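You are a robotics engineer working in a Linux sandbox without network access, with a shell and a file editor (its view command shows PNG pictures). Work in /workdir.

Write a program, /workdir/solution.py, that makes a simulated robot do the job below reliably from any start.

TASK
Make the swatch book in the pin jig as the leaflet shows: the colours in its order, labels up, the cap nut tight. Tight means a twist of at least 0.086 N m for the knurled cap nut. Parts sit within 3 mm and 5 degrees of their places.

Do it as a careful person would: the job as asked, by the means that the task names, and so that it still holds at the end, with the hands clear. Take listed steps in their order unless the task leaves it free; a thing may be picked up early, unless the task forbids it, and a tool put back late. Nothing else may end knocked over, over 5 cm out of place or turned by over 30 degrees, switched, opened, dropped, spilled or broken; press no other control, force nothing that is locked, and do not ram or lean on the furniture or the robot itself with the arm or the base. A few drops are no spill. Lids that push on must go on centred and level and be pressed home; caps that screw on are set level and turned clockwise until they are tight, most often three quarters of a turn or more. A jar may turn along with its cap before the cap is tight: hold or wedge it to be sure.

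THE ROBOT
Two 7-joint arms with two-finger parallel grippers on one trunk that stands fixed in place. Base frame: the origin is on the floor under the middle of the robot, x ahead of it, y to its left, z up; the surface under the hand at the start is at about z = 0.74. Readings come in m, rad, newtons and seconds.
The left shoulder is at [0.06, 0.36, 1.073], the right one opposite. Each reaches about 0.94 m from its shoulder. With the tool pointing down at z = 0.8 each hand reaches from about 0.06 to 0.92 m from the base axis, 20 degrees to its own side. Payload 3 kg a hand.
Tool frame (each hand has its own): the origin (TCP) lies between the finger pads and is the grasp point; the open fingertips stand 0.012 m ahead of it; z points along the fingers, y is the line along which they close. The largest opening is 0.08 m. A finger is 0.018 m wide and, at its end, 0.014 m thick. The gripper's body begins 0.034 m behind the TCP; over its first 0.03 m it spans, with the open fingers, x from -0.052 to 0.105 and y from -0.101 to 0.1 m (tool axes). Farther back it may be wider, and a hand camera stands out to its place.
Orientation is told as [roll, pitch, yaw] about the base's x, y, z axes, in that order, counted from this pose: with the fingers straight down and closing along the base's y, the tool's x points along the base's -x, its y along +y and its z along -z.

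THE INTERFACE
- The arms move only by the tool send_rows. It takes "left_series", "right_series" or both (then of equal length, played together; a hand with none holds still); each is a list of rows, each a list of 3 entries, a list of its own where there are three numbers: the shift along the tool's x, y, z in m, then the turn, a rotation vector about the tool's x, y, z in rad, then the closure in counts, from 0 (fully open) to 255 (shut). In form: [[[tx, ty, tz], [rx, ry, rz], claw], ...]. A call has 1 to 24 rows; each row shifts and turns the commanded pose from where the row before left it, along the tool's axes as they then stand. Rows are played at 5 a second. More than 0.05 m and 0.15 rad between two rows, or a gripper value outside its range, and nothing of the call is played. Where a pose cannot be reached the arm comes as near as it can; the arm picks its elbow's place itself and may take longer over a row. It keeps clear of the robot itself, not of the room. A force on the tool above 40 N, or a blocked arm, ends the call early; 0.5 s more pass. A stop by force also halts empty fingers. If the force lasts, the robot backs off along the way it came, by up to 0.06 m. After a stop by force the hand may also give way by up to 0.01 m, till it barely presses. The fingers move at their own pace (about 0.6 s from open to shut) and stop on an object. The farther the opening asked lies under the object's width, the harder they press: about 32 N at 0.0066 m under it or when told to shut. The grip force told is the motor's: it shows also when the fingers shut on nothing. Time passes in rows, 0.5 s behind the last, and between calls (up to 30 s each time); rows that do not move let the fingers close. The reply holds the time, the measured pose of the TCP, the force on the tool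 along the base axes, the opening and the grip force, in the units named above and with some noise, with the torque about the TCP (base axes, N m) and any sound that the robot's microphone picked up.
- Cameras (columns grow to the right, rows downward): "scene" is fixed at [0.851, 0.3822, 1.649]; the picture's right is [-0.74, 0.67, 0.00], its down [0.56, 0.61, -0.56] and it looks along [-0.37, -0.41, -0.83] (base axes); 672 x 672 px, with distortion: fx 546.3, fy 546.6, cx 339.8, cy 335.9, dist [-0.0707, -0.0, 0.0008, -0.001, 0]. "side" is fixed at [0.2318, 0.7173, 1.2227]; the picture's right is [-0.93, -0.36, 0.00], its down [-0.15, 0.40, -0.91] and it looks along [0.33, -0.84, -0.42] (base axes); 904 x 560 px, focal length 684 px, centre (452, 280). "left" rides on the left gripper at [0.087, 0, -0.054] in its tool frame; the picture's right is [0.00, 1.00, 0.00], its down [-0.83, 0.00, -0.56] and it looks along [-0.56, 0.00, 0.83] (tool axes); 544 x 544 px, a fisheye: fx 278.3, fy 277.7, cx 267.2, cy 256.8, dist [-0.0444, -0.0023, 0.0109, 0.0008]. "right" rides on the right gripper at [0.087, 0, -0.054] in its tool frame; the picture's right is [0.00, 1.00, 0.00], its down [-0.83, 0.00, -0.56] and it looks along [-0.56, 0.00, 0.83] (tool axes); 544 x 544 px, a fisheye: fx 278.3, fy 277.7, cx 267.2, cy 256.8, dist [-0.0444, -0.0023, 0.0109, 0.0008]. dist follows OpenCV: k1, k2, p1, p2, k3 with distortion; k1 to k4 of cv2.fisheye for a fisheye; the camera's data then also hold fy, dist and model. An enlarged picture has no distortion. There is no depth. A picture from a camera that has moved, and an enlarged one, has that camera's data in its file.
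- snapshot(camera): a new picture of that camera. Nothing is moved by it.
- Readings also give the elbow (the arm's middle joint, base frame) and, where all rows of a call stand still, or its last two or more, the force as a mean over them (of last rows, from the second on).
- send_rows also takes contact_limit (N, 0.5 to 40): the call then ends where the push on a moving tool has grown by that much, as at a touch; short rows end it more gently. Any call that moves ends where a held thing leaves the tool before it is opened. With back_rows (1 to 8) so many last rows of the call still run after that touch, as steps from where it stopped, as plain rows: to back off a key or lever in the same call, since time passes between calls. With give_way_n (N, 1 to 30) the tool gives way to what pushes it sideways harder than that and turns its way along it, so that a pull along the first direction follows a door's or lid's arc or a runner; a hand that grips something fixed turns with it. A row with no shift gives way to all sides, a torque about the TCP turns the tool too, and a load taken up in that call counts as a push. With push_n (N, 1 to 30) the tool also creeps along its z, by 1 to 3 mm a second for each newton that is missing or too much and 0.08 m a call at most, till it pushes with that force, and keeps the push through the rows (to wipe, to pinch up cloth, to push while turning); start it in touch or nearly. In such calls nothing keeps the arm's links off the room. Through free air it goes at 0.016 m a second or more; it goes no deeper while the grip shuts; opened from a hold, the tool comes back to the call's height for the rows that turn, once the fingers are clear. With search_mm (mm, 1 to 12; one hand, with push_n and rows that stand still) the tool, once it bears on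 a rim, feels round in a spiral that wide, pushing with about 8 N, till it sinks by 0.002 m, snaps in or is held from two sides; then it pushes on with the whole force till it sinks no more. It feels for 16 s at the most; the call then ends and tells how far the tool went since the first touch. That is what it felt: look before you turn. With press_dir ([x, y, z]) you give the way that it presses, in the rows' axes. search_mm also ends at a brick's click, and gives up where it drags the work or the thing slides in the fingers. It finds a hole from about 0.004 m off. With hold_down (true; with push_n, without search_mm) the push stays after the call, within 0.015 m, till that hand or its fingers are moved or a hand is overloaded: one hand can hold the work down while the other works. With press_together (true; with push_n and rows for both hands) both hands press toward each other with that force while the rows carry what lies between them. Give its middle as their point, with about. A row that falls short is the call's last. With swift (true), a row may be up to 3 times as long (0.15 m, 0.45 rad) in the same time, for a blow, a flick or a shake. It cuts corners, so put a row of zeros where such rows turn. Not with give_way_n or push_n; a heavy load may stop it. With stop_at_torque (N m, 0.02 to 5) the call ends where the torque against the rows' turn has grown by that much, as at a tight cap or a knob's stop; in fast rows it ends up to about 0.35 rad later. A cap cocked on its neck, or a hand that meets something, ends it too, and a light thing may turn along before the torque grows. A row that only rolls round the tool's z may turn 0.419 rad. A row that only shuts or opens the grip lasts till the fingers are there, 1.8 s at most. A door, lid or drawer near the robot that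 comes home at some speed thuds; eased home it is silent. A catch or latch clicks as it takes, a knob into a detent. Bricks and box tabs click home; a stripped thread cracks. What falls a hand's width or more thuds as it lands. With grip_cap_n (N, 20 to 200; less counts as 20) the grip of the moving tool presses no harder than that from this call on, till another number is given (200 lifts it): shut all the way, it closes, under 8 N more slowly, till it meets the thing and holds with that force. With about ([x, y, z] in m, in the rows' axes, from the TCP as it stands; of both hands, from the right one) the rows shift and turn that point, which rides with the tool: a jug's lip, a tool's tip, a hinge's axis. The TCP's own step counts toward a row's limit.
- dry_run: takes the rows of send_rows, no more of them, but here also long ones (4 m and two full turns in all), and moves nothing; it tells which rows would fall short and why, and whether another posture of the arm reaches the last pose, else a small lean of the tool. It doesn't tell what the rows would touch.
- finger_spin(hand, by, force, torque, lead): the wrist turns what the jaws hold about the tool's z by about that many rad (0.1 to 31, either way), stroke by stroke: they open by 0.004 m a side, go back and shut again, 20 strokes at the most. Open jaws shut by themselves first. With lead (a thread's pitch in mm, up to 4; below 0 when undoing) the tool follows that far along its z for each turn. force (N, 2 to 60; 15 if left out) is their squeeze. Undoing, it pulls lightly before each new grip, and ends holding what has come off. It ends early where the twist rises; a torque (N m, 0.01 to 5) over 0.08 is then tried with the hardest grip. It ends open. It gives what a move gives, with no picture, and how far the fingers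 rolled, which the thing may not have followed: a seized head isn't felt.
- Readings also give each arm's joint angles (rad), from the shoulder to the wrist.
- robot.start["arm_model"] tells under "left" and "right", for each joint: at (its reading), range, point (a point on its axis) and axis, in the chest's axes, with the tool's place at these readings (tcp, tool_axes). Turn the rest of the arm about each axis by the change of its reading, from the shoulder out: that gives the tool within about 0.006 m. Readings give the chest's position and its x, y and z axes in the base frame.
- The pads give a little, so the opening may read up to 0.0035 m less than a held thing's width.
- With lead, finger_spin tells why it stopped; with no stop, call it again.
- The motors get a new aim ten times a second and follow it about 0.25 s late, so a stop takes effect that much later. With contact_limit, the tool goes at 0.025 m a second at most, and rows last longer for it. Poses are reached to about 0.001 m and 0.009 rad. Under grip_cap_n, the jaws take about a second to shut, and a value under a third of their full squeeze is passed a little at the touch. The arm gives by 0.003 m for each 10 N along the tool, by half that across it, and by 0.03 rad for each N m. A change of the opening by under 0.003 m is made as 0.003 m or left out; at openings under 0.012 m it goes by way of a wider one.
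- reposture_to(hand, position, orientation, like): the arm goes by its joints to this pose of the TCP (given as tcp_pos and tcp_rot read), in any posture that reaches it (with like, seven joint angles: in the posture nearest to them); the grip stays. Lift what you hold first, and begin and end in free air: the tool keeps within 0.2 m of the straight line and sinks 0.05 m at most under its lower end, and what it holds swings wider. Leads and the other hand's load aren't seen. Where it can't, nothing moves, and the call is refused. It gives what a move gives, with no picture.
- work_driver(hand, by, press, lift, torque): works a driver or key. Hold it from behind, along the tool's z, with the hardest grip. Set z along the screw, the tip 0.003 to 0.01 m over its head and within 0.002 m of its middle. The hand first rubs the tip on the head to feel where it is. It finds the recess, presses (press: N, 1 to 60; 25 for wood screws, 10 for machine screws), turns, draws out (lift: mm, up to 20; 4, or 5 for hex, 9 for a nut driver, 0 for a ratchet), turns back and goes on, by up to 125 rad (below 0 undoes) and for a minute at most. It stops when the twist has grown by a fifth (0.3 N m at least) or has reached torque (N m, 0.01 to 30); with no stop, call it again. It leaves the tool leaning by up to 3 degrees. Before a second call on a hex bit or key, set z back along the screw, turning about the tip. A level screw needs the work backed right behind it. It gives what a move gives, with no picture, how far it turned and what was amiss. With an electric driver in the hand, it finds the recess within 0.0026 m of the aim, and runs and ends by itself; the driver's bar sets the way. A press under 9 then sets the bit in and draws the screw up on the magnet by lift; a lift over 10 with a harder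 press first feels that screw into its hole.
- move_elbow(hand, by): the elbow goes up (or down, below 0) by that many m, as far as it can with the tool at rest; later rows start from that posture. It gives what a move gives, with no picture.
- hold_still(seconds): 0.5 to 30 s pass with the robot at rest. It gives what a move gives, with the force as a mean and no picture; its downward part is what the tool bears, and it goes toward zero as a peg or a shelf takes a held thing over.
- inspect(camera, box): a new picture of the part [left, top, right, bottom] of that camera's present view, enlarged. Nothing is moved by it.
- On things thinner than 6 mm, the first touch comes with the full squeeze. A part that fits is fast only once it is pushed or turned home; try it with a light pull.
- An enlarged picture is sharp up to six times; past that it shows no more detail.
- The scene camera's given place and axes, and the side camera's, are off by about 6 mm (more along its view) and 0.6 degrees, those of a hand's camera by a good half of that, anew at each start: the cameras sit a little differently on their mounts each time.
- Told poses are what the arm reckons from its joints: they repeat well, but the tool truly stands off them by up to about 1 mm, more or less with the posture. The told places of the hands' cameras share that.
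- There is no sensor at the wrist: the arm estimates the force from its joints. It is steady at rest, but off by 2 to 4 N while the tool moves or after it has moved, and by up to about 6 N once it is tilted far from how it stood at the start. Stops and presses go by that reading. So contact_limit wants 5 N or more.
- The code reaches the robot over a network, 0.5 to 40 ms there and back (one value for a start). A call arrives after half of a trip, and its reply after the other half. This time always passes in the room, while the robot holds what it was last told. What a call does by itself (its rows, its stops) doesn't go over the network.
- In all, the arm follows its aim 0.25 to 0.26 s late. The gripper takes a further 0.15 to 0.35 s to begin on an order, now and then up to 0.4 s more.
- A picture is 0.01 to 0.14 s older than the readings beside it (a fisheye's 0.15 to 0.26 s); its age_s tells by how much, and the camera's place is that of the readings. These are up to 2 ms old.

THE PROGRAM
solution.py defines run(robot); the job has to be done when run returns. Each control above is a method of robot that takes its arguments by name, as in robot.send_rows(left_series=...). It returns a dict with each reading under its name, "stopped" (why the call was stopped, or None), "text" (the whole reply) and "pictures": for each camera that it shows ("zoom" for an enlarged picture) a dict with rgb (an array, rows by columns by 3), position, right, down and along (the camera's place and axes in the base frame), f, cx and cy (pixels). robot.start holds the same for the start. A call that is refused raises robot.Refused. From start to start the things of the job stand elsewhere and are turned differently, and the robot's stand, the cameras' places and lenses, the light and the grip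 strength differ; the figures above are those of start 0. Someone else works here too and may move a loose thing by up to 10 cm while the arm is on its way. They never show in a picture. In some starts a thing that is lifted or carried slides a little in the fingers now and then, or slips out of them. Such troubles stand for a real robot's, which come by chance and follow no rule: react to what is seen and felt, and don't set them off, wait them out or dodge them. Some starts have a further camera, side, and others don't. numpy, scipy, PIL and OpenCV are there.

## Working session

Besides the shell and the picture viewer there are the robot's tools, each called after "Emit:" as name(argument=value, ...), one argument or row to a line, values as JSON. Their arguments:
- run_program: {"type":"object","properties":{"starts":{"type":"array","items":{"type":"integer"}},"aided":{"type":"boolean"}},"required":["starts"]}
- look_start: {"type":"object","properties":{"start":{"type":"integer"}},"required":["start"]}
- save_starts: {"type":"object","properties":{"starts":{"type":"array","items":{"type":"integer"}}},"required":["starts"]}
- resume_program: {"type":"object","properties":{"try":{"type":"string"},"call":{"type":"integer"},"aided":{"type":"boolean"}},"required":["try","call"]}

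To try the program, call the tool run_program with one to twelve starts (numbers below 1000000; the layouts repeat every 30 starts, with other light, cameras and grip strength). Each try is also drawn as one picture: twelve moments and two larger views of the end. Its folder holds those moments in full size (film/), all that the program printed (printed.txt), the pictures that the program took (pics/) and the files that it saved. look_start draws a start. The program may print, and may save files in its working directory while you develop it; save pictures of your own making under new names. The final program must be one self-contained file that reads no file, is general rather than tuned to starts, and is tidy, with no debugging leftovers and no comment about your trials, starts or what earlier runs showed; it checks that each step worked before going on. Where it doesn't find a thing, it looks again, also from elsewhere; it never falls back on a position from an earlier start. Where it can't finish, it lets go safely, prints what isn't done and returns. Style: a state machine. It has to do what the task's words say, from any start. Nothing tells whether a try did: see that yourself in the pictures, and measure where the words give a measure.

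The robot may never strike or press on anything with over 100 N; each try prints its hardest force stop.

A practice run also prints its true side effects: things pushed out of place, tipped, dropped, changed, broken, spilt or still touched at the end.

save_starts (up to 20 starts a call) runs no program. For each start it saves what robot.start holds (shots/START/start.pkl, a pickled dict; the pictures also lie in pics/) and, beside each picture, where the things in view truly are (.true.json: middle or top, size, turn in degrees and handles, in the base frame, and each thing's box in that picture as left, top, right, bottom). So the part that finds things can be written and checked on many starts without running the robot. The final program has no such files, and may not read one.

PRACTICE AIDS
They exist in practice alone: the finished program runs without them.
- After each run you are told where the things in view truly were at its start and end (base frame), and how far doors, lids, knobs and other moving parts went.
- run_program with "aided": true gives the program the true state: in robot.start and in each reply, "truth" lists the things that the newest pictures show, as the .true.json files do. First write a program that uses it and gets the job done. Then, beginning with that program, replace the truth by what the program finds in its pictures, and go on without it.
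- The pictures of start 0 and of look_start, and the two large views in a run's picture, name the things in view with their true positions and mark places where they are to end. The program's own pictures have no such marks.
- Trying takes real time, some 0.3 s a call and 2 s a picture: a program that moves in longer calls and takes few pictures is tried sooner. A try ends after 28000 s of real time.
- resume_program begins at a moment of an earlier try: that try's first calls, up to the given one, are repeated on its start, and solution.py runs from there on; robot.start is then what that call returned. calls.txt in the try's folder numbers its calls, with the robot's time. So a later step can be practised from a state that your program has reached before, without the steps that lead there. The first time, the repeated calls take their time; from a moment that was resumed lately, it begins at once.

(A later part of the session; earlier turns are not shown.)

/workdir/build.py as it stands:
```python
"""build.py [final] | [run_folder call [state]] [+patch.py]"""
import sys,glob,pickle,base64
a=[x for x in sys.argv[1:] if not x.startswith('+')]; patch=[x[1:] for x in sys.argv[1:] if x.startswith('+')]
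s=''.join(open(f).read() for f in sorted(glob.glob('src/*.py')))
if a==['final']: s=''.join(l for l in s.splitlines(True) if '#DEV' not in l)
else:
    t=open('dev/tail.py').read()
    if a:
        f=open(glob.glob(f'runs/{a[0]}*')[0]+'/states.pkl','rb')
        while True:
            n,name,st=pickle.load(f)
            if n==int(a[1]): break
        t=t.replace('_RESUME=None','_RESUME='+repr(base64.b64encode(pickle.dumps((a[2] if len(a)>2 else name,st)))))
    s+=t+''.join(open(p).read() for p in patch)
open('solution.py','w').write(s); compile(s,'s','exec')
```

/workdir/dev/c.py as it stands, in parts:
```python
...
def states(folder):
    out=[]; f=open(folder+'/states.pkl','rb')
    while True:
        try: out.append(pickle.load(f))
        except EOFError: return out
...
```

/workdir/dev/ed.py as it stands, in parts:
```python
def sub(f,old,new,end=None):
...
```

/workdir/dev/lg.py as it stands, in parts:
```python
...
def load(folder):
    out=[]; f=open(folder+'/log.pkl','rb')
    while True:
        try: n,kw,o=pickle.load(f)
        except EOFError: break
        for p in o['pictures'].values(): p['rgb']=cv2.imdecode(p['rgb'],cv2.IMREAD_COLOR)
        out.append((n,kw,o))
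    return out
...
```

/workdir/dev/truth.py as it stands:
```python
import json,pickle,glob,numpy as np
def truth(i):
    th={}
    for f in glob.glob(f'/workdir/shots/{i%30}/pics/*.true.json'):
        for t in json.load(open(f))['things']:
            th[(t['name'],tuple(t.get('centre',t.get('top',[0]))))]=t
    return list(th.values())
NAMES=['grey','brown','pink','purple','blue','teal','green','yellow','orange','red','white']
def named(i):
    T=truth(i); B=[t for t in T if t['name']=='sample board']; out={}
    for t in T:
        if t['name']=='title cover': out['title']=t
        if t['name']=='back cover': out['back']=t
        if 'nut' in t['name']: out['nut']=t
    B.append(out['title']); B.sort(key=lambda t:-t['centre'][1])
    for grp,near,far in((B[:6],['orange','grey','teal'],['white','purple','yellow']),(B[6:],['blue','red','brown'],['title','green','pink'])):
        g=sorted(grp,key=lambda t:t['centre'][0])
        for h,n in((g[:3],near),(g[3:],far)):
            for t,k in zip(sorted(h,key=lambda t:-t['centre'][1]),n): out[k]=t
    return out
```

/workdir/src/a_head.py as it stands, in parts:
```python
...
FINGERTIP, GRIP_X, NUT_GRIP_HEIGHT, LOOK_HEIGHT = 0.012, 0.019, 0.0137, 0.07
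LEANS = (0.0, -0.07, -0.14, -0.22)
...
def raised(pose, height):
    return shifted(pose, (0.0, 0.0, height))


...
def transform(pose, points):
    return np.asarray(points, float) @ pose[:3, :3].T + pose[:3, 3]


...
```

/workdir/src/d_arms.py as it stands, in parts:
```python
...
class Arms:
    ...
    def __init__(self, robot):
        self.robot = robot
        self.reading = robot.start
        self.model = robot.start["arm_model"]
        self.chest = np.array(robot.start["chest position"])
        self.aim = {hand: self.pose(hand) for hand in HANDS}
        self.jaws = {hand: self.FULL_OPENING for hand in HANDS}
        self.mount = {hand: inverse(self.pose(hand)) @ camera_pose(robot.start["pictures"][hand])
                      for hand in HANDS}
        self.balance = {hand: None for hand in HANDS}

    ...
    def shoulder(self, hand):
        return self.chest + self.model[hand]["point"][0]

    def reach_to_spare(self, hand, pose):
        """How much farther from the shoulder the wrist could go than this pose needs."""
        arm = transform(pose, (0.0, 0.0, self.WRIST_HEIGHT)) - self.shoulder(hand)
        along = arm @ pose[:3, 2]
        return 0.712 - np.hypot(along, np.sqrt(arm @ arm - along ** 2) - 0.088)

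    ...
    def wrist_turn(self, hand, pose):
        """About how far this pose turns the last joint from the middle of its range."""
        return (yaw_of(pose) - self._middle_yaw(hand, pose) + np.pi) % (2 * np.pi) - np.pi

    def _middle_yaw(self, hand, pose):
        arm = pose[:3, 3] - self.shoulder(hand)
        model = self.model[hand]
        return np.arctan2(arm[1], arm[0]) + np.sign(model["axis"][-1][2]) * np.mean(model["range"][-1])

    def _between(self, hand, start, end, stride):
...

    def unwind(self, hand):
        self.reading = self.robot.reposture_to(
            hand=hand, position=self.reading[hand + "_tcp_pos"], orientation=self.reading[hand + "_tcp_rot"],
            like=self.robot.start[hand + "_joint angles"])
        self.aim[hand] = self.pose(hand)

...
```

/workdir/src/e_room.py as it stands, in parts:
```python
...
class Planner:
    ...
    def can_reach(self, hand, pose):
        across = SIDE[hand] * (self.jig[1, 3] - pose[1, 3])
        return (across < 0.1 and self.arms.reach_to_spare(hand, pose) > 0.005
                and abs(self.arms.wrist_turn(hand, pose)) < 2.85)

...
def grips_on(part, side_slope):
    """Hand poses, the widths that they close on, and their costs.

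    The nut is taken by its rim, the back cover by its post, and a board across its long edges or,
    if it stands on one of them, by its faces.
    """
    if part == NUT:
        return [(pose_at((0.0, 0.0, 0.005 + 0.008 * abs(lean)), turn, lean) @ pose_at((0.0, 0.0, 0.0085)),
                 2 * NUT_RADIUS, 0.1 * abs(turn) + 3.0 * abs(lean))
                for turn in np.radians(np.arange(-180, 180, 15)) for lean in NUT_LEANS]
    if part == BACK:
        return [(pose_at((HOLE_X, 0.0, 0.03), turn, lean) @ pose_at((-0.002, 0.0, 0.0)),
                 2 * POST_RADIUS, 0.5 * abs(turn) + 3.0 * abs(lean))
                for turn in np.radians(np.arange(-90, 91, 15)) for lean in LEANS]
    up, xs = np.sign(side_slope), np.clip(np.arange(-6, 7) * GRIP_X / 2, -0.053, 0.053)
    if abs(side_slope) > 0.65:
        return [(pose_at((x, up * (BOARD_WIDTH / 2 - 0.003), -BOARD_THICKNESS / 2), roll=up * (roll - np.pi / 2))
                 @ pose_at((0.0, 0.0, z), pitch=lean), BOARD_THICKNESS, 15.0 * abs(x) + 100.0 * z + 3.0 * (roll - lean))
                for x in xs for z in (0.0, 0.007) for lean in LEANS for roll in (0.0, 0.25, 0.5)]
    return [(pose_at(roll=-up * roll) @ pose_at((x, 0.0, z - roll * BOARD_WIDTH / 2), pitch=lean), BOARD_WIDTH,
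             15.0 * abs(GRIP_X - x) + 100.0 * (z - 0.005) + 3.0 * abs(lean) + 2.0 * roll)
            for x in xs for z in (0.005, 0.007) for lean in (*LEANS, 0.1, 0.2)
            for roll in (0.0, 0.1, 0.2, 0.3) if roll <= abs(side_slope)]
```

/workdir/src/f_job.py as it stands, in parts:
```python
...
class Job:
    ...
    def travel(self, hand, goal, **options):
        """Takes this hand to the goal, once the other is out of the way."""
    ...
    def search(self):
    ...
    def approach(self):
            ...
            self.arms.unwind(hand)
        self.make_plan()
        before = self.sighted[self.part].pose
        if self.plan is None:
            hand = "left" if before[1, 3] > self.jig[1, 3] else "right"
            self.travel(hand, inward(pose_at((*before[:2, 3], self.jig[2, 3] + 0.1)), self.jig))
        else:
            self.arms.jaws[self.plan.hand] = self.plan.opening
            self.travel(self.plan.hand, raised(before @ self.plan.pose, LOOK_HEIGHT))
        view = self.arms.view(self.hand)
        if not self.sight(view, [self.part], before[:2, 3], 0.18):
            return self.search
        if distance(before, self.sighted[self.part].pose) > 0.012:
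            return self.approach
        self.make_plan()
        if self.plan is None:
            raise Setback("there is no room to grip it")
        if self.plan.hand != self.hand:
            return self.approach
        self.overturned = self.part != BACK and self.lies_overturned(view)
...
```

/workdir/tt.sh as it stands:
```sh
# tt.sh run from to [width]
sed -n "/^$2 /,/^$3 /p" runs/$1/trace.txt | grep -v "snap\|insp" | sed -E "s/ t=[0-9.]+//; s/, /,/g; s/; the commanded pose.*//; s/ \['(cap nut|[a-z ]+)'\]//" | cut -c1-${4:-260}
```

View /workdir/v/a.png

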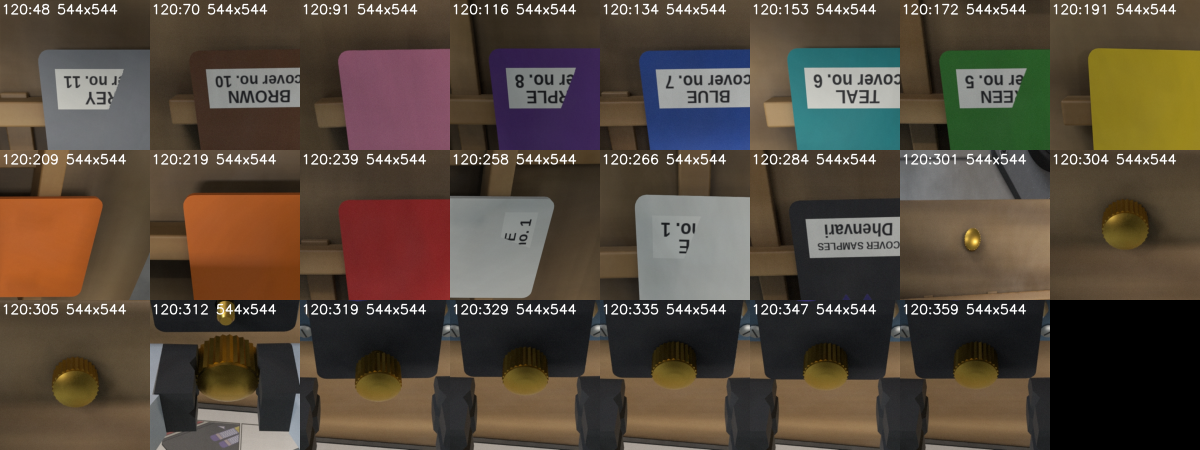

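View /workdir/runs/037_start120/film.png

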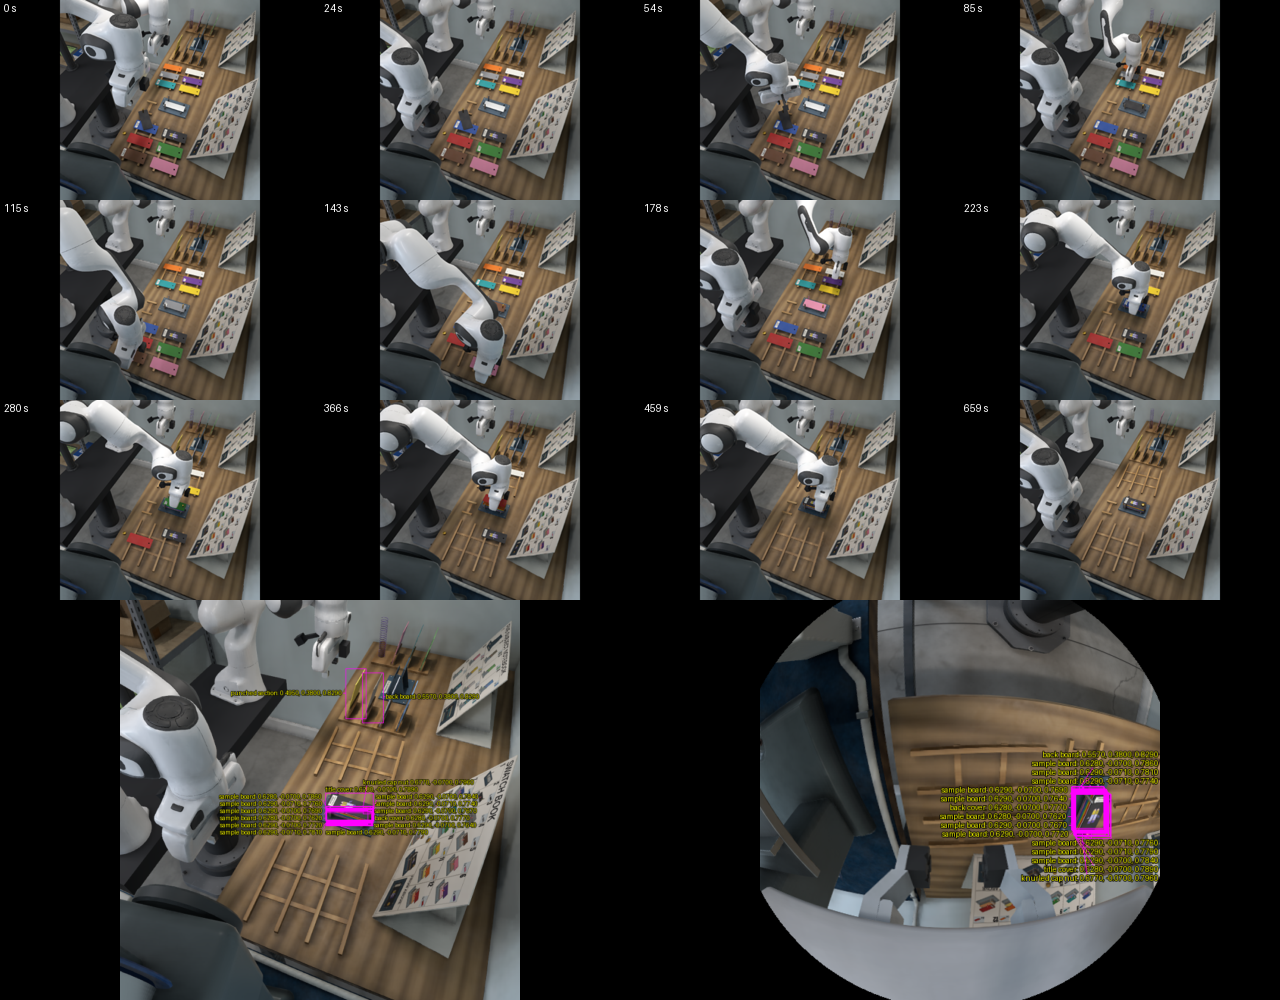

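```bash
cd /workdir && grep -n "== approach \['pink" -B1 runs/037_start120/trace.txt | cut -c1-80 | head; sh tt.sh 037_start120 84 92 100; cat > dev/p_flip.py <<'E'

def _patch(job,R):
    f=job.lies_overturned; n={}; first=job.part; np_=job.next_part
    def g(view):
        f(view); n[job.part]=n.get(job.part,0)+1
        return n[job.part]<=2
    job.lies_overturned=g
    def nx():
        if len(n)>=2: return job.finish
        return np_()
    job.next_part=nx
E
python - <<'E'
import pickle
f=open('/workdir/runs/037_start120/states.pkl','rb')
try:
    while True:
        n,name,st=pickle.load(f)
        if 80<n<95: print(n,name)
except EOFError: pass
E
```

```text
148-  # == next_part ['pink']
149:  # == approach ['pink']
84 send r {'contact_limit': 8} p=[647.4,-70.5,774.7] r=[0.0,0.0,-0.004] w=0.0515 g=12.8 F=[-1.5,-1.3
85 send r  p=[647.4,-70.6,774.6] r=[0.0,0.0,-0.004] w=0.0655 g=0.1 F=[-1.6,-1.6,0.4] q=[0.7,0.8,-0.3
86 send r  p=[647.3,-70.6,794.3] r=[0.0,0.0,-0.004] w=0.0655 g=0.1 F=[0.6,-0.1,0.1] q=[0.7,0.7,-0.3,
  # == check_board
87 send r  p=[646.3,-69.9,843.5] r=[0.002,-0.004,0.005] w=0.0655 g=0.1 F=[-0.4,-1.2,1.6] q=[0.7,0.6,
  # fit_outline jig d=[0.3,0.2,0.5] rpy[0.0,-0.0,-0.1] s=0.80
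  # check [0.5,0.8,0.9] rpy[-1.2,-0.4,0.0] 0.96
  # == next_part
  # == approach
  # plan [66.7,-339.7,8.4] rpy[0.0,0.0,0.9] right [19.0,0.0,5.0] rpy[0.0,0.0,0.0] 0.1 None
89 send r  p=[715.0,-409.3,831.3] r=[0.002,0.0,0.017] w=0.0655 g=0.0 F=[-0.4,-0.5,0.1] q=[0.2,0.7,-0
  # find_boards pink [695.3,-409.0,757.2] rpy[-0.4,0.2,1.7] s=1.00 c=[ 0.045  0.406 -0.2  ] rel=0.32
  # plan [66.6,-339.1,8.4] rpy[0.0,0.0,1.5] right [19.0,0.0,5.0] rpy[0.0,0.0,0.0] 0.0 None
  # shows_label 0.009
  # == pick
92 move r {'by': 0.3} p=[714.9,-409.0,830.9] r=[0.0,0.0,0.017] w=0.0655 g=0.1 F=[0.2,-0.5,1.9] q=[0.
86 check_board
88 next_part
88 approach
91 pick
```

```bash
cd /workdir && python build.py 037_start120 88 approach +dev/p_flip.py
```

```text
(no output)
```

Emit:
resume_program(
  try="037_start120",
  call=88,
)

```text
start 120: the program ran to its end; ended at 383 s after 128 calls; force stops 0; side effects: none; picture: runs/038_start120/film.png
truly, at the start (base frame, m): back cover middle [0.51, -0.211, 0.775], turned 39.0 degrees; sample board middle [0.514, 0.159, 0.755], turned -87.0 degrees; sample board middle [0.54, -0.417, 0.755], turned -87.0 degrees; sample board middle [0.696, -0.409, 0.755], turned -89.0 degrees; sample board middle [0.67, 0.167, 0.755], turned -86.0 degrees; sample board middle [0.532, -0.253, 0.755], turned -88.0 degrees; sample board middle [0.518, 0.077, 0.755], turned -88.0 degrees; sample board middle [0.692, -0.327, 0.755], turned -86.0 degrees; sample board middle [0.674, 0.085, 0.755], turned -88.0 degrees; sample board middle [0.51, 0.241, 0.755], turned -87.0 degrees; sample board middle [0.536, -0.335, 0.755], turned -87.0 degrees; sample board middle [0.665, 0.249, 0.755], turned -88.0 degrees; title cover middle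 [0.688, -0.245, 0.755], turned -87.0 degrees; knurled cap nut middle [0.44, -0.323, 0.746], turned 71.0 degrees; drying rack middle [0.592, 0.163, 0.747], turned -87.0 degrees; stitcher flywheel middle [0.59, -0.588, 1.195], turned to -0.0 degrees (shut 0.0, open 360.0)
truly, at the end (base frame, m): back cover middle [0.629, -0.07, 0.778], turned -90.0 degrees; sample board middle [0.628, -0.07, 0.762], turned -90.0 degrees; sample board middle [0.629, -0.07, 0.764], turned -90.0 degrees; sample board middle [0.628, -0.07, 0.767], turned -89.0 degrees; sample board middle [0.629, -0.07, 0.769], turned -90.0 degrees; sample board middle [0.532, -0.253, 0.755], turned -87.0 degrees; sample board middle [0.518, 0.077, 0.755], turned -88.0 degrees; sample board middle [0.692, -0.327, 0.755], turned -86.0 degrees; sample board middle [0.674, 0.085, 0.755], turned -88.0 degrees; sample board middle [0.51, 0.241, 0.755], turned -87.0 degrees; sample board middle [0.536, -0.335, 0.755], turned -87.0 degrees; sample board middle [0.665, 0.249, 0.755], turned -88.0 degrees; title cover middle [0.688, -0.245, 0.755], turned -87.0 degrees; knurled cap nut middle [0.44, -0.323, 0.746], turned 71.0 degrees; punched section middle [0.495, 0.38, 0.829], turned -90.0 degrees; back board middle [0.557, 0.38, 0.829], turned -90.0 degrees
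truly, parts that move: stitcher flywheel turns from 0 (shut) to 360 (open) degrees: -0 at the start, -0 to -0 on the way, -0 at the end
Not done: blue, teal, green, yellow, orange, red, white, title cover, cap nut
```

```bash
cd /workdir && grep "shows_label\|SETB\|== turn\|fit_held\|grip_cap\|repo\|!!" runs/038_start120/trace.txt | grep -v "insp\|move" | sed -E "s/ t=[0-9.]+//; s/, /,/g" | cut -c1-190; python dev/z.py 038_start120
```

```text
  # shows_label 0.009
7 send r {'grip_cap_n': 20} p=[713.3,-408.1,760.8] r=[0.0,0.001,0.03] w=0.0511 g=12.7 F=[-0.5,0.4,1.1] q=[0.1,0.8,-0.1,1.7,0.2,0.6,-0.2]
  # == turn_over ['pink']
  # fit_held_board [-18.8,0.4,-4.2] rpy[0.4,-0.2,0.3] s=0.98
14 send l {'grip_cap_n': 20} p=[457.2,-9.3,997.6] r=[-1.571,-0.002,-0.003] w=0.0515 g=12.6 F=[1.1,1.0,1.2] q=[0.9,0.2,-0.5,2.5,2.0,1.4,-1.1]
  # shows_label 0.005
29 send l {'grip_cap_n': 20} p=[532.7,158.9,761.6] r=[-0.002,-0.005,0.044] w=0.0515 g=12.8 F=[-0.2,0.1,2.3] q=[0.8,0.5,-0.3,2.3,0.5,0.3,0.1]
  # == turn_over ['pink']
  # fit_held_board [-19.9,0.1,-4.8] rpy[0.1,0.3,0.0] s=0.97
36 send r {'grip_cap_n': 20} p=[456.5,-31.2,997.8] r=[1.573,-0.002,-0.003] w=0.0511 g=13.1 F=[-1.0,-1.8,1.6] q=[0.5,0.1,-0.2,2.5,1.9,1.4,-1.1]
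  # shows_label 0.009
50 send r {'grip_cap_n': 20} p=[559.2,-412.7,761.2] r=[-0.003,0.0,0.052] w=0.0511 g=12.9 F=[-1.6,0.1,0.3] q=[0.0,0.5,-0.1,2.3,0.2,0.3,-0.3]
  # fit_held_board [-19.1,0.3,-4.0] rpy[1.1,-0.2,0.4] s=0.99
  # fit_held_board [-19.1,0.3,-3.8] rpy[1.0,-0.4,0.4] s=1.00
57 send r {'contact_limit': 8} p=[646.4,-70.0,777.5] r=[-0.01,0.005,0.0] w=0.0511 g=13.6 F=[-0.5,-0.7,3.4] q=[0.5,0.8,-0.1,1.8,0.1,0.6,0.4] !! ["stopped in row 10 (right hand): the force on 
  # shows_label 0.338
68 send l {'grip_cap_n': 20} p=[688.0,167.9,760.9] r=[0.002,0.0,0.07] w=0.0511 g=12.9 F=[0.3,0.6,2.5] q=[0.4,0.8,-0.1,1.7,0.1,0.6,0.3]
  # == turn_over ['purple']
  # fit_held_board [-19.0,0.3,-3.7] rpy[-0.6,0.4,-0.4] s=0.99
75 send r {'grip_cap_n': 20} p=[458.0,-30.0,997.8] r=[1.564,-0.005,-0.005] w=0.0511 g=12.9 F=[0.7,-2.5,3.5] q=[1.1,0.2,-0.8,2.5,1.9,1.5,-1.1]
  # shows_label 0.016
90 send r {'grip_cap_n': 20} p=[557.9,-414.3,761.1] r=[0.0,0.002,0.051] w=0.0515 g=15.3 F=[-0.8,-1.7,0.0] q=[0.2,0.5,-0.3,2.3,0.4,0.3,-0.5]
  # == turn_over ['purple']
  # fit_held_board [-19.6,0.4,-4.2] rpy[-0.1,-0.2,0.0] s=0.99
97 send l {'grip_cap_n': 20} p=[455.7,-9.7,999.1] r=[-1.572,-0.005,0.0] w=0.0515 g=13.2 F=[1.7,-0.2,1.6] q=[0.5,0.2,-0.1,2.5,2.0,1.4,-1.1]
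  # shows_label 0.298
111 send l {'grip_cap_n': 20} p=[534.2,159.7,760.9] r=[0.002,-0.002,0.056] w=0.0515 g=15.4 F=[1.2,1.0,2.3] q=[0.4,0.5,-0.0,2.3,0.0,0.3,0.4]
  # fit_held_board [-19.4,0.0,-3.9] rpy[0.2,0.1,-0.2] s=1.00
  # fit_held_board [-19.4,0.0,-3.7] rpy[-0.0,0.4,-0.1] s=0.95
123 send l {'contact_limit': 8} p=[647.8,-70.7,795.0] r=[-0.002,-0.009,0.002] w=0.0515 g=14.9 F=[1.6,0.7,0.8] q=[0.6,0.9,0.0,1.4,-0.0,0.8,0.6] !! ["stopped in row 4 (left hand): the force on
```

View /workdir/v/a.png

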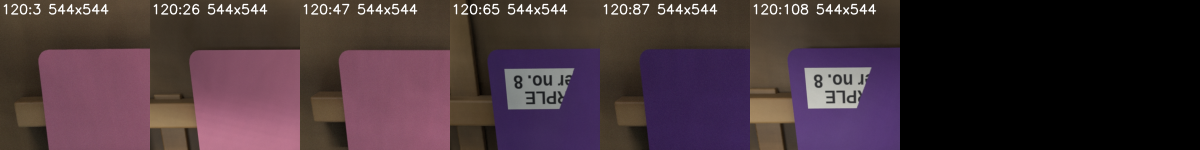

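```bash
cd /workdir && cat dev/c.py | head -40; cat > dev/low.py <<'E'
import sys,glob,re,numpy as np
from collections import Counter
for d in sorted(glob.glob('runs/'+sys.argv[1]+'*')):
    out=[];st=None;k=0
    for l in open(d+'/trace.txt'):
        m=re.match(r"  # == (\w+) \['(\w+)",l)
        if m: st,part=m.groups();k=0
        if 'contact_limit' in l:
            k+=1
            m=re.search(r"stopped in row (\d+)",l)
            if m: out.append(f"{l.split()[0]}:{st}{k}/{part}/r{m[1]}/z{re.search(r'p=.[^,]*,[^,]*,([0-9]+)',l)[1]}")
    print(d[-3:],' '.join(out))
E
python dev/low.py 037; grep -h "^123 " runs/038_start120/trace.txt
cat > solution.py <<'E'
import numpy as np, pickle
from scipy.spatial.transform import Rotation as Rn
def run(robot):
    T=np.array([-1,1,-1.])
    p0=np.array(robot.start['right_tcp_pos']); out=[]
    def pose(p,yaw=0,lean=0):
        M=np.eye(4); M[:3,:3]=(Rn.from_euler('y',lean)*Rn.from_euler('z',yaw)).as_matrix(); M[:3,3]=p; return M
    def row(a,b):
        d=np.linalg.inv(a)@b; return [(d[:3,3]*T).tolist(),(Rn.from_matrix(d[:3,:3]).as_rotvec()*T).tolist(),0]
    for y in (-.5,-.36,-.26,-.14):
      for x in (.27,.31,.35):
        for yaw in (0,-1.57,2.28):
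          for lean in (0,.3):
            P=[pose(p0),pose((.45,y,.86),yaw,lean),pose((x,y,.84),yaw,lean),pose((x,y,.79),yaw,lean),pose((x,y,.755),yaw,lean)]
            r=robot.dry_run(right_series=[row(a,b) for a,b in zip(P,P[1:])])
            out.append((x,y,yaw,lean,P,r['text']))
    print(r.keys())
    pickle.dump(out,open('dry.pkl','wb'))
E
```

```text
import sys,os,glob; sys.path[:0]=['dev','.']
exec(''.join(open(f).read() for f in sorted(glob.glob('src/*.py'))))
from truth import *; from mont import *; from lg import *; import time
np.set_printoptions(precision=3,suppress=True,linewidth=170)
def hp(rd,h): return pose_at(rd[h+'_tcp_pos'],*rd[h+'_tcp_rot'][::-1])
NOM=pose_at((-.087,0,.054)); NOM[:3,:3]=Rotation.from_rotvec([1.882,1.880,.58]).as_matrix()
def mkview(s,mount=NOM,bal=None):
    i,h,p,rd=s; return View(p,hp(rd,h),rd[h+'_gripper_width'],mount,bal)
def sv(i,h):
    d=pickle.load(open(f'shots/{i}/start.pkl','rb'))
    return View(d['pictures'][h],hp(d,h),.08,NOM)
def draw(v,items,im=None):
    if im is None:
        im=v.picture['rgb'][...,::-1].copy(); im[v.open<1]//=2
    for o,p in items:
        for u in o.silhouette(v,p)[1][::2]: cv2.circle(im,tuple(np.int32(np.round(u))),0,(0,255,0),-1)
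        if o is BOARD: cv2.circle(im,tuple(np.int32(np.round(v.project(transform(p,(HOLE_X,0,0)))))),5,(0,0,255),1)
    return im
def jig_true(i):
    return np.array(json.load(open('dev/jigs.json'))[i%30])
def states(folder):
    out=[]; f=open(folder+'/states.pkl','rb')
    while True:
        try: out.append(pickle.load(f))
        except EOFError: return out
_C={}
def getview(run,i):
    folder='runs/'+run
    if run not in _C: _C.clear(); _C[run]=({s[0]:s for s in shots(folder)},states(folder))
    S,ST=_C[run]; s=S[i]; a=ST[-1][2][1]; st=[x for x in ST if x[0]<i][-1]
    return mkview(s,a['mount'][s[1]],a['balance'][s[1]]),st
def bright(im): return np.clip(im*(110/np.median(im[100:300,150:400])),0,255).astype(np.uint8)
120 60:lower2/grey/r3/z796 84:lower2/brown/r10/z774 108:lower2/pink/r10/z777 126:lower2/purple/r9/z779 163:lower2/teal/r7/z784 202:lower2/yellow/r6/z789 230:lower2/orange/r4/z791 276:lower2/white/r3/z796 294:lower2/title/r3/z798
121 75:lower2/grey/r5/z793 111:lower2/pink/r10/z777 161:lower2/blue/r8/z782 179:lower2/teal/r3/z796 204:lower2/green/r6/z787 228:lower2/yellow/r6/z789 260:lower2/orange/r5/z791 322:lower2/white/r3/z796 346:lower1/title/r6/z799
122 90:lower2/brown/r11/z774 288:lower2/white/r3/z796
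123 
124 59:lower2/grey/r11/z772 77:lower2/brown/r4/z795 94:lower2/pink/r10/z777 136:lower2/blue/r8/z781 154:lower2/teal/r7/z785 172:lower2/green/r7/z787 191:lower2/yellow/r6/z789 218:lower2/orange/r5/z791 237:lower2/red/r4/z794 263:lower2/white/r3/z796
125 95:lower2/pink/r10/z777 114:lower2/purple/r9/z780 132:lower2/blue/r8/z782 170:lower2/green/r7/z787 188:lower2/yellow/r6/z788 230:lower2/orange/r5/z792
126 61:lower2/grey/r11/z773 123:lower2/purple/r9/z780 160:lower2/teal/r4/z794 248:lower2/red/r4/z794 295:lower2/white/r3/z796
128 80:lower2/brown/r11/z776 103:lower2/pink/r10/z777 121:lower2/purple/r4/z797 139:lower2/blue/r8/z783 157:lower2/teal/r7/z784 181:lower2/green/r6/z787 205:lower2/yellow/r5/z796 235:lower1/orange/r6/z802 248:lower2/orange/r5/z792 272:lower2/red/r4/z794 298:lower2/white/r3/z796
131 65:lower2/grey/r11/z772 86:lower2/brown/r3/z797 103:lower2/pink/r10/z777 121:lower2/purple/r9/z780 184:lower2/green/r6/z786 203:lower2/yellow/r6/z789 226:lower2/orange/r5/z791 249:lower2/red/r4/z794 275:lower2/white/r3/z796
138 89:lower2/grey/r11/z772 112:lower2/brown/r10/z775 131:lower2/pink/r10/z777 157:lower2/purple/r9/z780 179:lower2/blue/r8/z782 221:lower2/green/r6/z786 239:lower2/yellow/r6/z790 311:pick1/white/r9/z766 340:lower2/title/r3/z799
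140 80:lower2/brown/r10/z774 115:put_down1/pink/r10/z766 199:lower2/teal/r7/z784 274:lower2/orange/r5/z792 330:lower2/white/r3/z796
146 61:lower2/grey/r11/z773 85:lower2/brown/r3/z797 108:lower2/pink/r5/z797 166:lower2/teal/r7/z785 188:lower2/green/r6/z786 206:lower2/yellow/r6/z789 283:lower2/white/r3/z796 302:lower2/title/r2/z798
123 send l {'contact_limit': 8} t=376.9 p=[647.8,-70.7,795.0] r=[-0.002,-0.009,0.002] w=0.0515 g=14.9 F=[1.6,0.7,0.8] q=[0.6,0.9,0.0,1.4,-0.0,0.8,0.6] !! ["stopped in row 4 (left hand): the force on the tool changed by as much as was asked; the commanded pose now lies on the row's line, as far along as the tool got"]
```

Emit:
run_program(
  starts=[3],
  aided=true,
)

```text
start 3: the program ran to its end; ended at 2 s after 72 calls; force stops 0; side effects: none; picture: runs/039_start3/film.png
truly, at the start (base frame, m): back cover middle [0.356, -0.296, 0.776], turned 41.0 degrees; sample board middle [0.387, 0.102, 0.755], turned -89.0 degrees; sample board middle [0.375, -0.448, 0.755], turned -88.0 degrees; sample board middle [0.531, -0.445, 0.755], turned -90.0 degrees; sample board middle [0.543, 0.105, 0.755], turned -88.0 degrees; sample board middle [0.373, -0.284, 0.755], turned -89.0 degrees; sample board middle [0.388, 0.02, 0.755], turned -90.0 degrees; sample board middle [0.53, -0.363, 0.755], turned -88.0 degrees; sample board middle [0.544, 0.023, 0.755], turned -90.0 degrees; sample board middle [0.385, 0.184, 0.755], turned -88.0 degrees; sample board middle [0.374, -0.366, 0.755], turned -89.0 degrees; sample board middle [0.541, 0.187, 0.755], turned -90.0 degrees; title cover middle [0.529, -0.281, 0.755], turned -89.0 degrees; knurled cap nut middle [0.274, -0.137, 0.746], turned 59.0 degrees;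 stitcher flywheel middle [0.44, -0.638, 1.195], turned to -0.0 degrees (shut 0.0, open 360.0); stitcher driver middle [0.334, -0.736, 1.034], slid to -0.0 (shut 0.0, open 0.028)
truly, at the end (base frame, m): back cover middle [0.356, -0.296, 0.776], turned 41.0 degrees; sample board middle [0.387, 0.102, 0.755], turned -89.0 degrees; sample board middle [0.375, -0.448, 0.755], turned -88.0 degrees; sample board middle [0.531, -0.445, 0.755], turned -90.0 degrees; sample board middle [0.543, 0.105, 0.755], turned -88.0 degrees; sample board middle [0.373, -0.284, 0.755], turned -89.0 degrees; sample board middle [0.388, 0.02, 0.755], turned -90.0 degrees; sample board middle [0.53, -0.363, 0.755], turned -88.0 degrees; sample board middle [0.544, 0.023, 0.755], turned -90.0 degrees; sample board middle [0.385, 0.184, 0.755], turned -88.0 degrees; sample board middle [0.374, -0.366, 0.755], turned -89.0 degrees; sample board middle [0.541, 0.187, 0.755], turned -90.0 degrees; title cover middle [0.529, -0.281, 0.755], turned -89.0 degrees; knurled cap nut middle [0.274, -0.137, 0.746], turned 59.0 degrees; stitcher flywheel middle [0.44, -0.638, 1.195], turned to -0.0 degrees (shut 0.0, open 360.0); stitcher driver middle [0.334, -0.736, 1.034], slid to -0.0 (shut 0.0, open 0.028)
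truly, parts that move: stitcher flywheel turns from 0 (shut) to 360 (open) degrees: -0 at the start, -0 to -0 on the way, -0 at the end; stitcher driver slides from 0 (shut) to 28 (open) mm: -0 at the start, -0 to -0 on the way, -0 at the end
dict_keys(['stopped', 'text', 'every row is in reach', 'truth', 'pictures'])
```

```bash
cd /workdir && python - <<'E'
import sys; sys.path.insert(0,'dev')
from c import *
import re
O=pickle.load(open('runs/039_start3/dry.pkl','rb'))
st=pickle.load(open('shots/3/start.pkl','rb'))
sh=np.array(st['chest position'])+st['arm_model']['right']['point'][0]; print(sh, st['arm_model']['right']['range'])
L=[]
for x,y,yaw,lean,P,t in O:
    ds=[]
    for p in P[2:]:
        arm=transform(p,(0,0,.207))-sh; al=arm@p[:3,2]; ds.append(np.hypot(al,np.sqrt(arm@arm-al*al)-.088))
    L.append((min(ds),x,y,yaw,lean,np.round(ds,3),t))
for l in sorted(L,key=lambda l:l[0])[:60]: print(*l[1:6],re.findall(r'short by ([0-9.]+)',l[6]) or re.findall(r'rows? [0-9, ]+',l[6]) or l[6][:40].replace('\n',' '))
print(sorted(L,key=lambda l:l[0])[3][6])
E
```

```text
[ 0.06  -0.36   1.073] [[-2.86234, 2.86234], [-1.72788, 1.72788], [-2.86234, 2.86234], [0.10472, 3.03687], [-2.86234, 2.86234], [-0.57596, 3.12414], [-3.64774, 2.07694]]
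0.27 -0.36 0 0 [0.125 0.144 0.165] ['0.05']
0.27 -0.36 -1.57 0 [0.125 0.144 0.165] ['0.05']
0.27 -0.36 2.28 0 [0.125 0.144 0.165] ['0.051']
0.27 -0.26 0 0 [0.147 0.163 0.182] ['0.03']
0.27 -0.26 -1.57 0 [0.147 0.163 0.182] ['0.03']
0.27 -0.26 2.28 0 [0.147 0.163 0.182] ['0.03']
0.31 -0.36 0 0 [0.164 0.179 0.196] ['0.009']
0.31 -0.36 -1.57 0 [0.164 0.179 0.196] ['0.009']
0.31 -0.36 2.28 0 [0.164 0.179 0.196] ['0.009']
0.27 -0.5 0 0 [0.166 0.181 0.198] ['0.007']
0.27 -0.5 -1.57 0 [0.166 0.181 0.198] ['0.007']
0.27 -0.5 2.28 0 [0.166 0.181 0.198] ['0.013']
0.31 -0.26 0 0 [0.183 0.197 0.213] every row is in reach
0.31 -0.26 -1.57 0 [0.183 0.197 0.213] every row is in reach
0.31 -0.26 2.28 0 [0.183 0.197 0.213] every row is in reach
0.27 -0.36 -1.57 0.3 [0.187 0.196 0.21 ] every row is in reach
0.27 -0.36 2.28 0.3 [0.187 0.196 0.21 ] every row is in reach
0.27 -0.36 0 0.3 [0.187 0.196 0.21 ] every row is in reach
0.31 -0.5 0 0 [0.2   0.213 0.227] every row is in reach
0.31 -0.5 -1.57 0 [0.2   0.213 0.227] every row is in reach
0.31 -0.5 2.28 0 [0.2   0.213 0.227] ['0.025']
0.35 -0.36 0 0 [0.204 0.216 0.231] every row is in reach
0.35 -0.36 -1.57 0 [0.204 0.216 0.231] every row is in reach
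0.35 -0.36 2.28 0 [0.204 0.216 0.231] every row is in reach
0.27 -0.26 0 0.3 [0.205 0.213 0.226] every row is in reach
0.27 -0.26 -1.57 0.3 [0.205 0.213 0.226] every row is in reach
0.27 -0.26 2.28 0.3 [0.205 0.213 0.226] every row is in reach
0.27 -0.14 0 0 [0.218 0.229 0.243] every row is in reach
0.27 -0.14 -1.57 0 [0.218 0.229 0.243] every row is in reach
0.27 -0.14 2.28 0 [0.218 0.229 0.243] every row is in reach
0.35 -0.26 0 0 [0.22  0.232 0.245] every row is in reach
0.35 -0.26 -1.57 0 [0.22  0.232 0.245] every row is in reach
0.35 -0.26 2.28 0 [0.22  0.232 0.245] every row is in reach
0.27 -0.5 -1.57 0.3 [0.221 0.229 0.241] every row is in reach
0.27 -0.5 2.28 0.3 [0.221 0.229 0.241] every row is in reach
0.27 -0.5 0 0.3 [0.221 0.229 0.241] every row is in reach
0.31 -0.36 0 0.3 [0.227 0.235 0.246] every row is in reach
0.31 -0.36 -1.57 0.3 [0.227 0.235 0.246] every row is in reach
0.31 -0.36 2.28 0.3 [0.227 0.235 0.246] every row is in reach
0.35 -0.5 0 0 [0.236 0.246 0.259] every row is in reach
0.35 -0.5 -1.57 0 [0.236 0.246 0.259] every row is in reach
0.35 -0.5 2.28 0 [0.236 0.246 0.259] every row is in reach
0.31 -0.26 0 0.3 [0.243 0.25  0.261] every row is in reach
0.31 -0.26 -1.57 0.3 [0.243 0.25  0.261] every row is in reach
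0.31 -0.26 2.28 0.3 [0.243 0.25  0.261] every row is in reach
0.31 -0.14 0 0 [0.246 0.257 0.269] every row is in reach
0.31 -0.14 -1.57 0 [0.246 0.257 0.269] every row is in reach
0.31 -0.14 2.28 0 [0.246 0.257 0.269] every row is in reach
0.31 -0.5 0 0.3 [0.257 0.264 0.274] every row is in reach
0.31 -0.5 -1.57 0.3 [0.257 0.264 0.274] every row is in reach
0.31 -0.5 2.28 0.3 [0.257 0.264 0.274] every row is in reach
0.27 -0.14 0 0.3 [0.264 0.271 0.282] every row is in reach
0.27 -0.14 -1.57 0.3 [0.264 0.271 0.282] every row is in reach
0.27 -0.14 2.28 0.3 [0.264 0.271 0.282] every row is in reach
0.35 -0.36 0 0.3 [0.267 0.274 0.283] every row is in reach
0.35 -0.36 -1.57 0.3 [0.267 0.274 0.283] every row is in reach
0.35 -0.36 2.28 0.3 [0.267 0.274 0.283] every row is in reach
0.35 -0.14 0 0 [0.277 0.286 0.298] every row is in reach
0.35 -0.14 -1.57 0 [0.277 0.286 0.298] every row is in reach
0.35 -0.14 2.28 0 [0.277 0.286 0.298] every row is in reach
right hand would fall short: row 2, 3 (row 2: joint 4 at its end (1 is at the shoulder); short by 0.03 m and 0.0 rad; another posture of the arm reaches the last pose)
```

```bash
cd /workdir && cat dev/ed.py && python - <<'E'
import sys; sys.path.insert(0,'dev')
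from ed import sub
sub('d','''    def unwind(self, hand):
        self.reading = self.robot.reposture_to(
            hand=hand, position=self.reading[hand + "_tcp_pos"], orientation=self.reading[hand + "_tcp_rot"],
            like=self.robot.start[hand + "_joint angles"])
''','''    def is_cramped(self, hand):
        """Whether the arm is folded so tightly, and so twisted, that the forearm may meet the shoulder."""
        angles = self.reading[hand + "_joint angles"]
        return angles[3] > 2.8 and abs(angles[2]) > 0.5

    def unwind(self, hand):
        """Takes the twist out of the arm; the hand ends where it was."""
        pose, like = self.pose(hand), np.array(self.reading[hand + "_joint angles"])
        like[1] *= np.cos(like[0] - self._bearing(hand, pose))
        like[[0, 2, 4]] = self._bearing(hand, pose), 0.0, 0.0
        like[5:] = abs(like[5]), np.mean(self.model[hand]["range"][-1]) - self.wrist_turn(hand, pose)
        self.reading = self.robot.reposture_to(hand=hand, position=self.reading[hand + "_tcp_pos"],
                                               orientation=self.reading[hand + "_tcp_rot"], like=like.tolist())
''')
sub('d','''    def _middle_yaw(self, hand, pose):
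        arm = pose[:3, 3] - self.shoulder(hand)
        model = self.model[hand]
        return np.arctan2(arm[1], arm[0]) + np.sign(model["axis"][-1][2]) * np.mean(model["range"][-1])
''','''    def _bearing(self, hand, pose):
        arm = pose[:3, 3] - self.shoulder(hand)
        return np.arctan2(arm[1], arm[0])

    def _middle_yaw(self, hand, pose):
        return self._bearing(hand, pose) - np.mean(self.model[hand]["range"][-1])
''')
sub('e','''        return (across < 0.1 and self.arms.reach_to_spare(hand, pose) > 0.005
''','''        return (across < 0.1 and 0.005 < self.arms.reach_to_spare(hand, pose) < 0.522
''')
sub('e','''for turn in np.radians(np.arange(-90, 91, 15)) for lean in LEANS]''','''for turn in np.radians(np.arange(-90, 91, 15)) for lean in (*LEANS, 0.15, 0.3)]''')
sub('f','''            self.travel(self.plan.hand, raised(before @ self.plan.pose, LOOK_HEIGHT))
''','''            self.travel(self.plan.hand, raised(before @ self.plan.pose, LOOK_HEIGHT))
        if self.arms.is_cramped(self.hand):
            self.arms.unwind(self.hand)
''')
E
cat > dev/p_one.py <<'E'

def _patch(job,R):
    np_=job.next_part; first=job.part
    job.next_part=lambda: job.finish if job.part!=first else np_()
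E
python dev/lint.py; python build.py 037_start123 29 approach +dev/p_one.py
python - <<'E'
import re,glob
for d in sorted(glob.glob('/workdir/runs/0[23]7_*')):
    n=0;st=None;mx=[]
    for l in open(d+'/trace.txt'):
        m=re.match(r"  # == (\w+)",l)
        if m: st=m[1]
        m=re.search(r'q=(\[.*?\])',l)
        if m and st=='approach' and 'send' in l:
            q=eval(m[1])
            if q[3]>=2.8 and abs(q[2])>=.5: mx.append((l.split()[0],q[2],q[3]))
    if mx: print(d[-12:],mx[:8])
E
```

```text
def sub(f,old,new,end=None):
    import glob
    f=glob.glob('src/'+f+'*')[0]; s=open(f).read()
    assert s.count(old)==1,(old,s.count(old))
    if end is not None:
        i=s.index(old); j=s.index(end,i); s=s[:i]+new+s[j:]
    else: s=s.replace(old,new)
    open(f,'w').write(s)
unused ['str', 'bool'] long []
027_start115 [('305', -1.5, 2.9)]
037_start123 [('30', -1.0, 3.0), ('41', -1.0, 3.0), ('52', -1.1, 3.0), ('53', -1.1, 3.0), ('64', -1.0, 3.0), ('86', -0.5, 3.0)]
```

Emit:
resume_program(
  try="037_start123",
  call=29,
)

```text
start 123: the program ran to its end; ended at 142 s after 45 calls; force stops 0; side effects: none; picture: runs/040_start123/film.png
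truly, at the start (base frame, m): back cover middle [0.356, -0.296, 0.776], turned 41.0 degrees; sample board middle [0.387, 0.102, 0.755], turned -89.0 degrees; sample board middle [0.375, -0.448, 0.755], turned -88.0 degrees; sample board middle [0.531, -0.445, 0.755], turned -90.0 degrees; sample board middle [0.543, 0.105, 0.755], turned -88.0 degrees; sample board middle [0.373, -0.284, 0.755], turned -89.0 degrees; sample board middle [0.388, 0.02, 0.755], turned -90.0 degrees; sample board middle [0.53, -0.363, 0.755], turned -88.0 degrees; sample board middle [0.544, 0.023, 0.755], turned -90.0 degrees; sample board middle [0.385, 0.184, 0.755], turned -88.0 degrees; sample board middle [0.374, -0.366, 0.755], turned -89.0 degrees; sample board middle [0.541, 0.187, 0.755], turned -90.0 degrees; title cover middle [0.529, -0.281, 0.755], turned -89.0 degrees; knurled cap nut middle [0.274, -0.137, 0.746], turned 59.0 degrees; stitcher flywheel middle [0.44, -0.638, 1.195], turned to -0.0 degrees (shut 0.0, open 360.0); stitcher driver middle [0.334, -0.736, 1.034], slid to -0.0 (shut 0.0, open 0.028)
truly, at the end (base frame, m): back cover middle [0.478, -0.12, 0.778], turned -90.0 degrees; sample board middle [0.387, 0.102, 0.755], turned -89.0 degrees; sample board middle [0.375, -0.448, 0.755], turned -88.0 degrees; sample board middle [0.531, -0.445, 0.755], turned -90.0 degrees; sample board middle [0.543, 0.105, 0.755], turned -88.0 degrees; sample board middle [0.372, -0.283, 0.755], turned -90.0 degrees; sample board middle [0.388, 0.02, 0.755], turned -90.0 degrees; sample board middle [0.53, -0.363, 0.755], turned -88.0 degrees; sample board middle [0.544, 0.023, 0.755], turned -90.0 degrees; sample board middle [0.385, 0.184, 0.755], turned -88.0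 degrees; sample board middle [0.374, -0.366, 0.755], turned -89.0 degrees; sample board middle [0.541, 0.187, 0.755], turned -90.0 degrees; title cover middle [0.529, -0.281, 0.755], turned -89.0 degrees; knurled cap nut middle [0.274, -0.137, 0.746], turned 59.0 degrees; back board middle [0.407, 0.33, 0.829], turned -90.0 degrees; punched section middle [0.345, 0.33, 0.829], turned -90.0 degrees
truly, parts that move: stitcher flywheel turns from 0 (shut) to 360 (open) degrees: -0 at the start, -0 to -0 on the way, -0 at the end; stitcher driver slides from 0 (shut) to 28 (open) mm: -0 at the start, -0 to -0 on the way, -0 at the end
back cover: the right hand did not get to where it was sent
back cover: the fingers did not get at it
Not done: grey, brown, pink, purple, blue, teal, green, yellow, orange, red, white, title cover, cap nut
```

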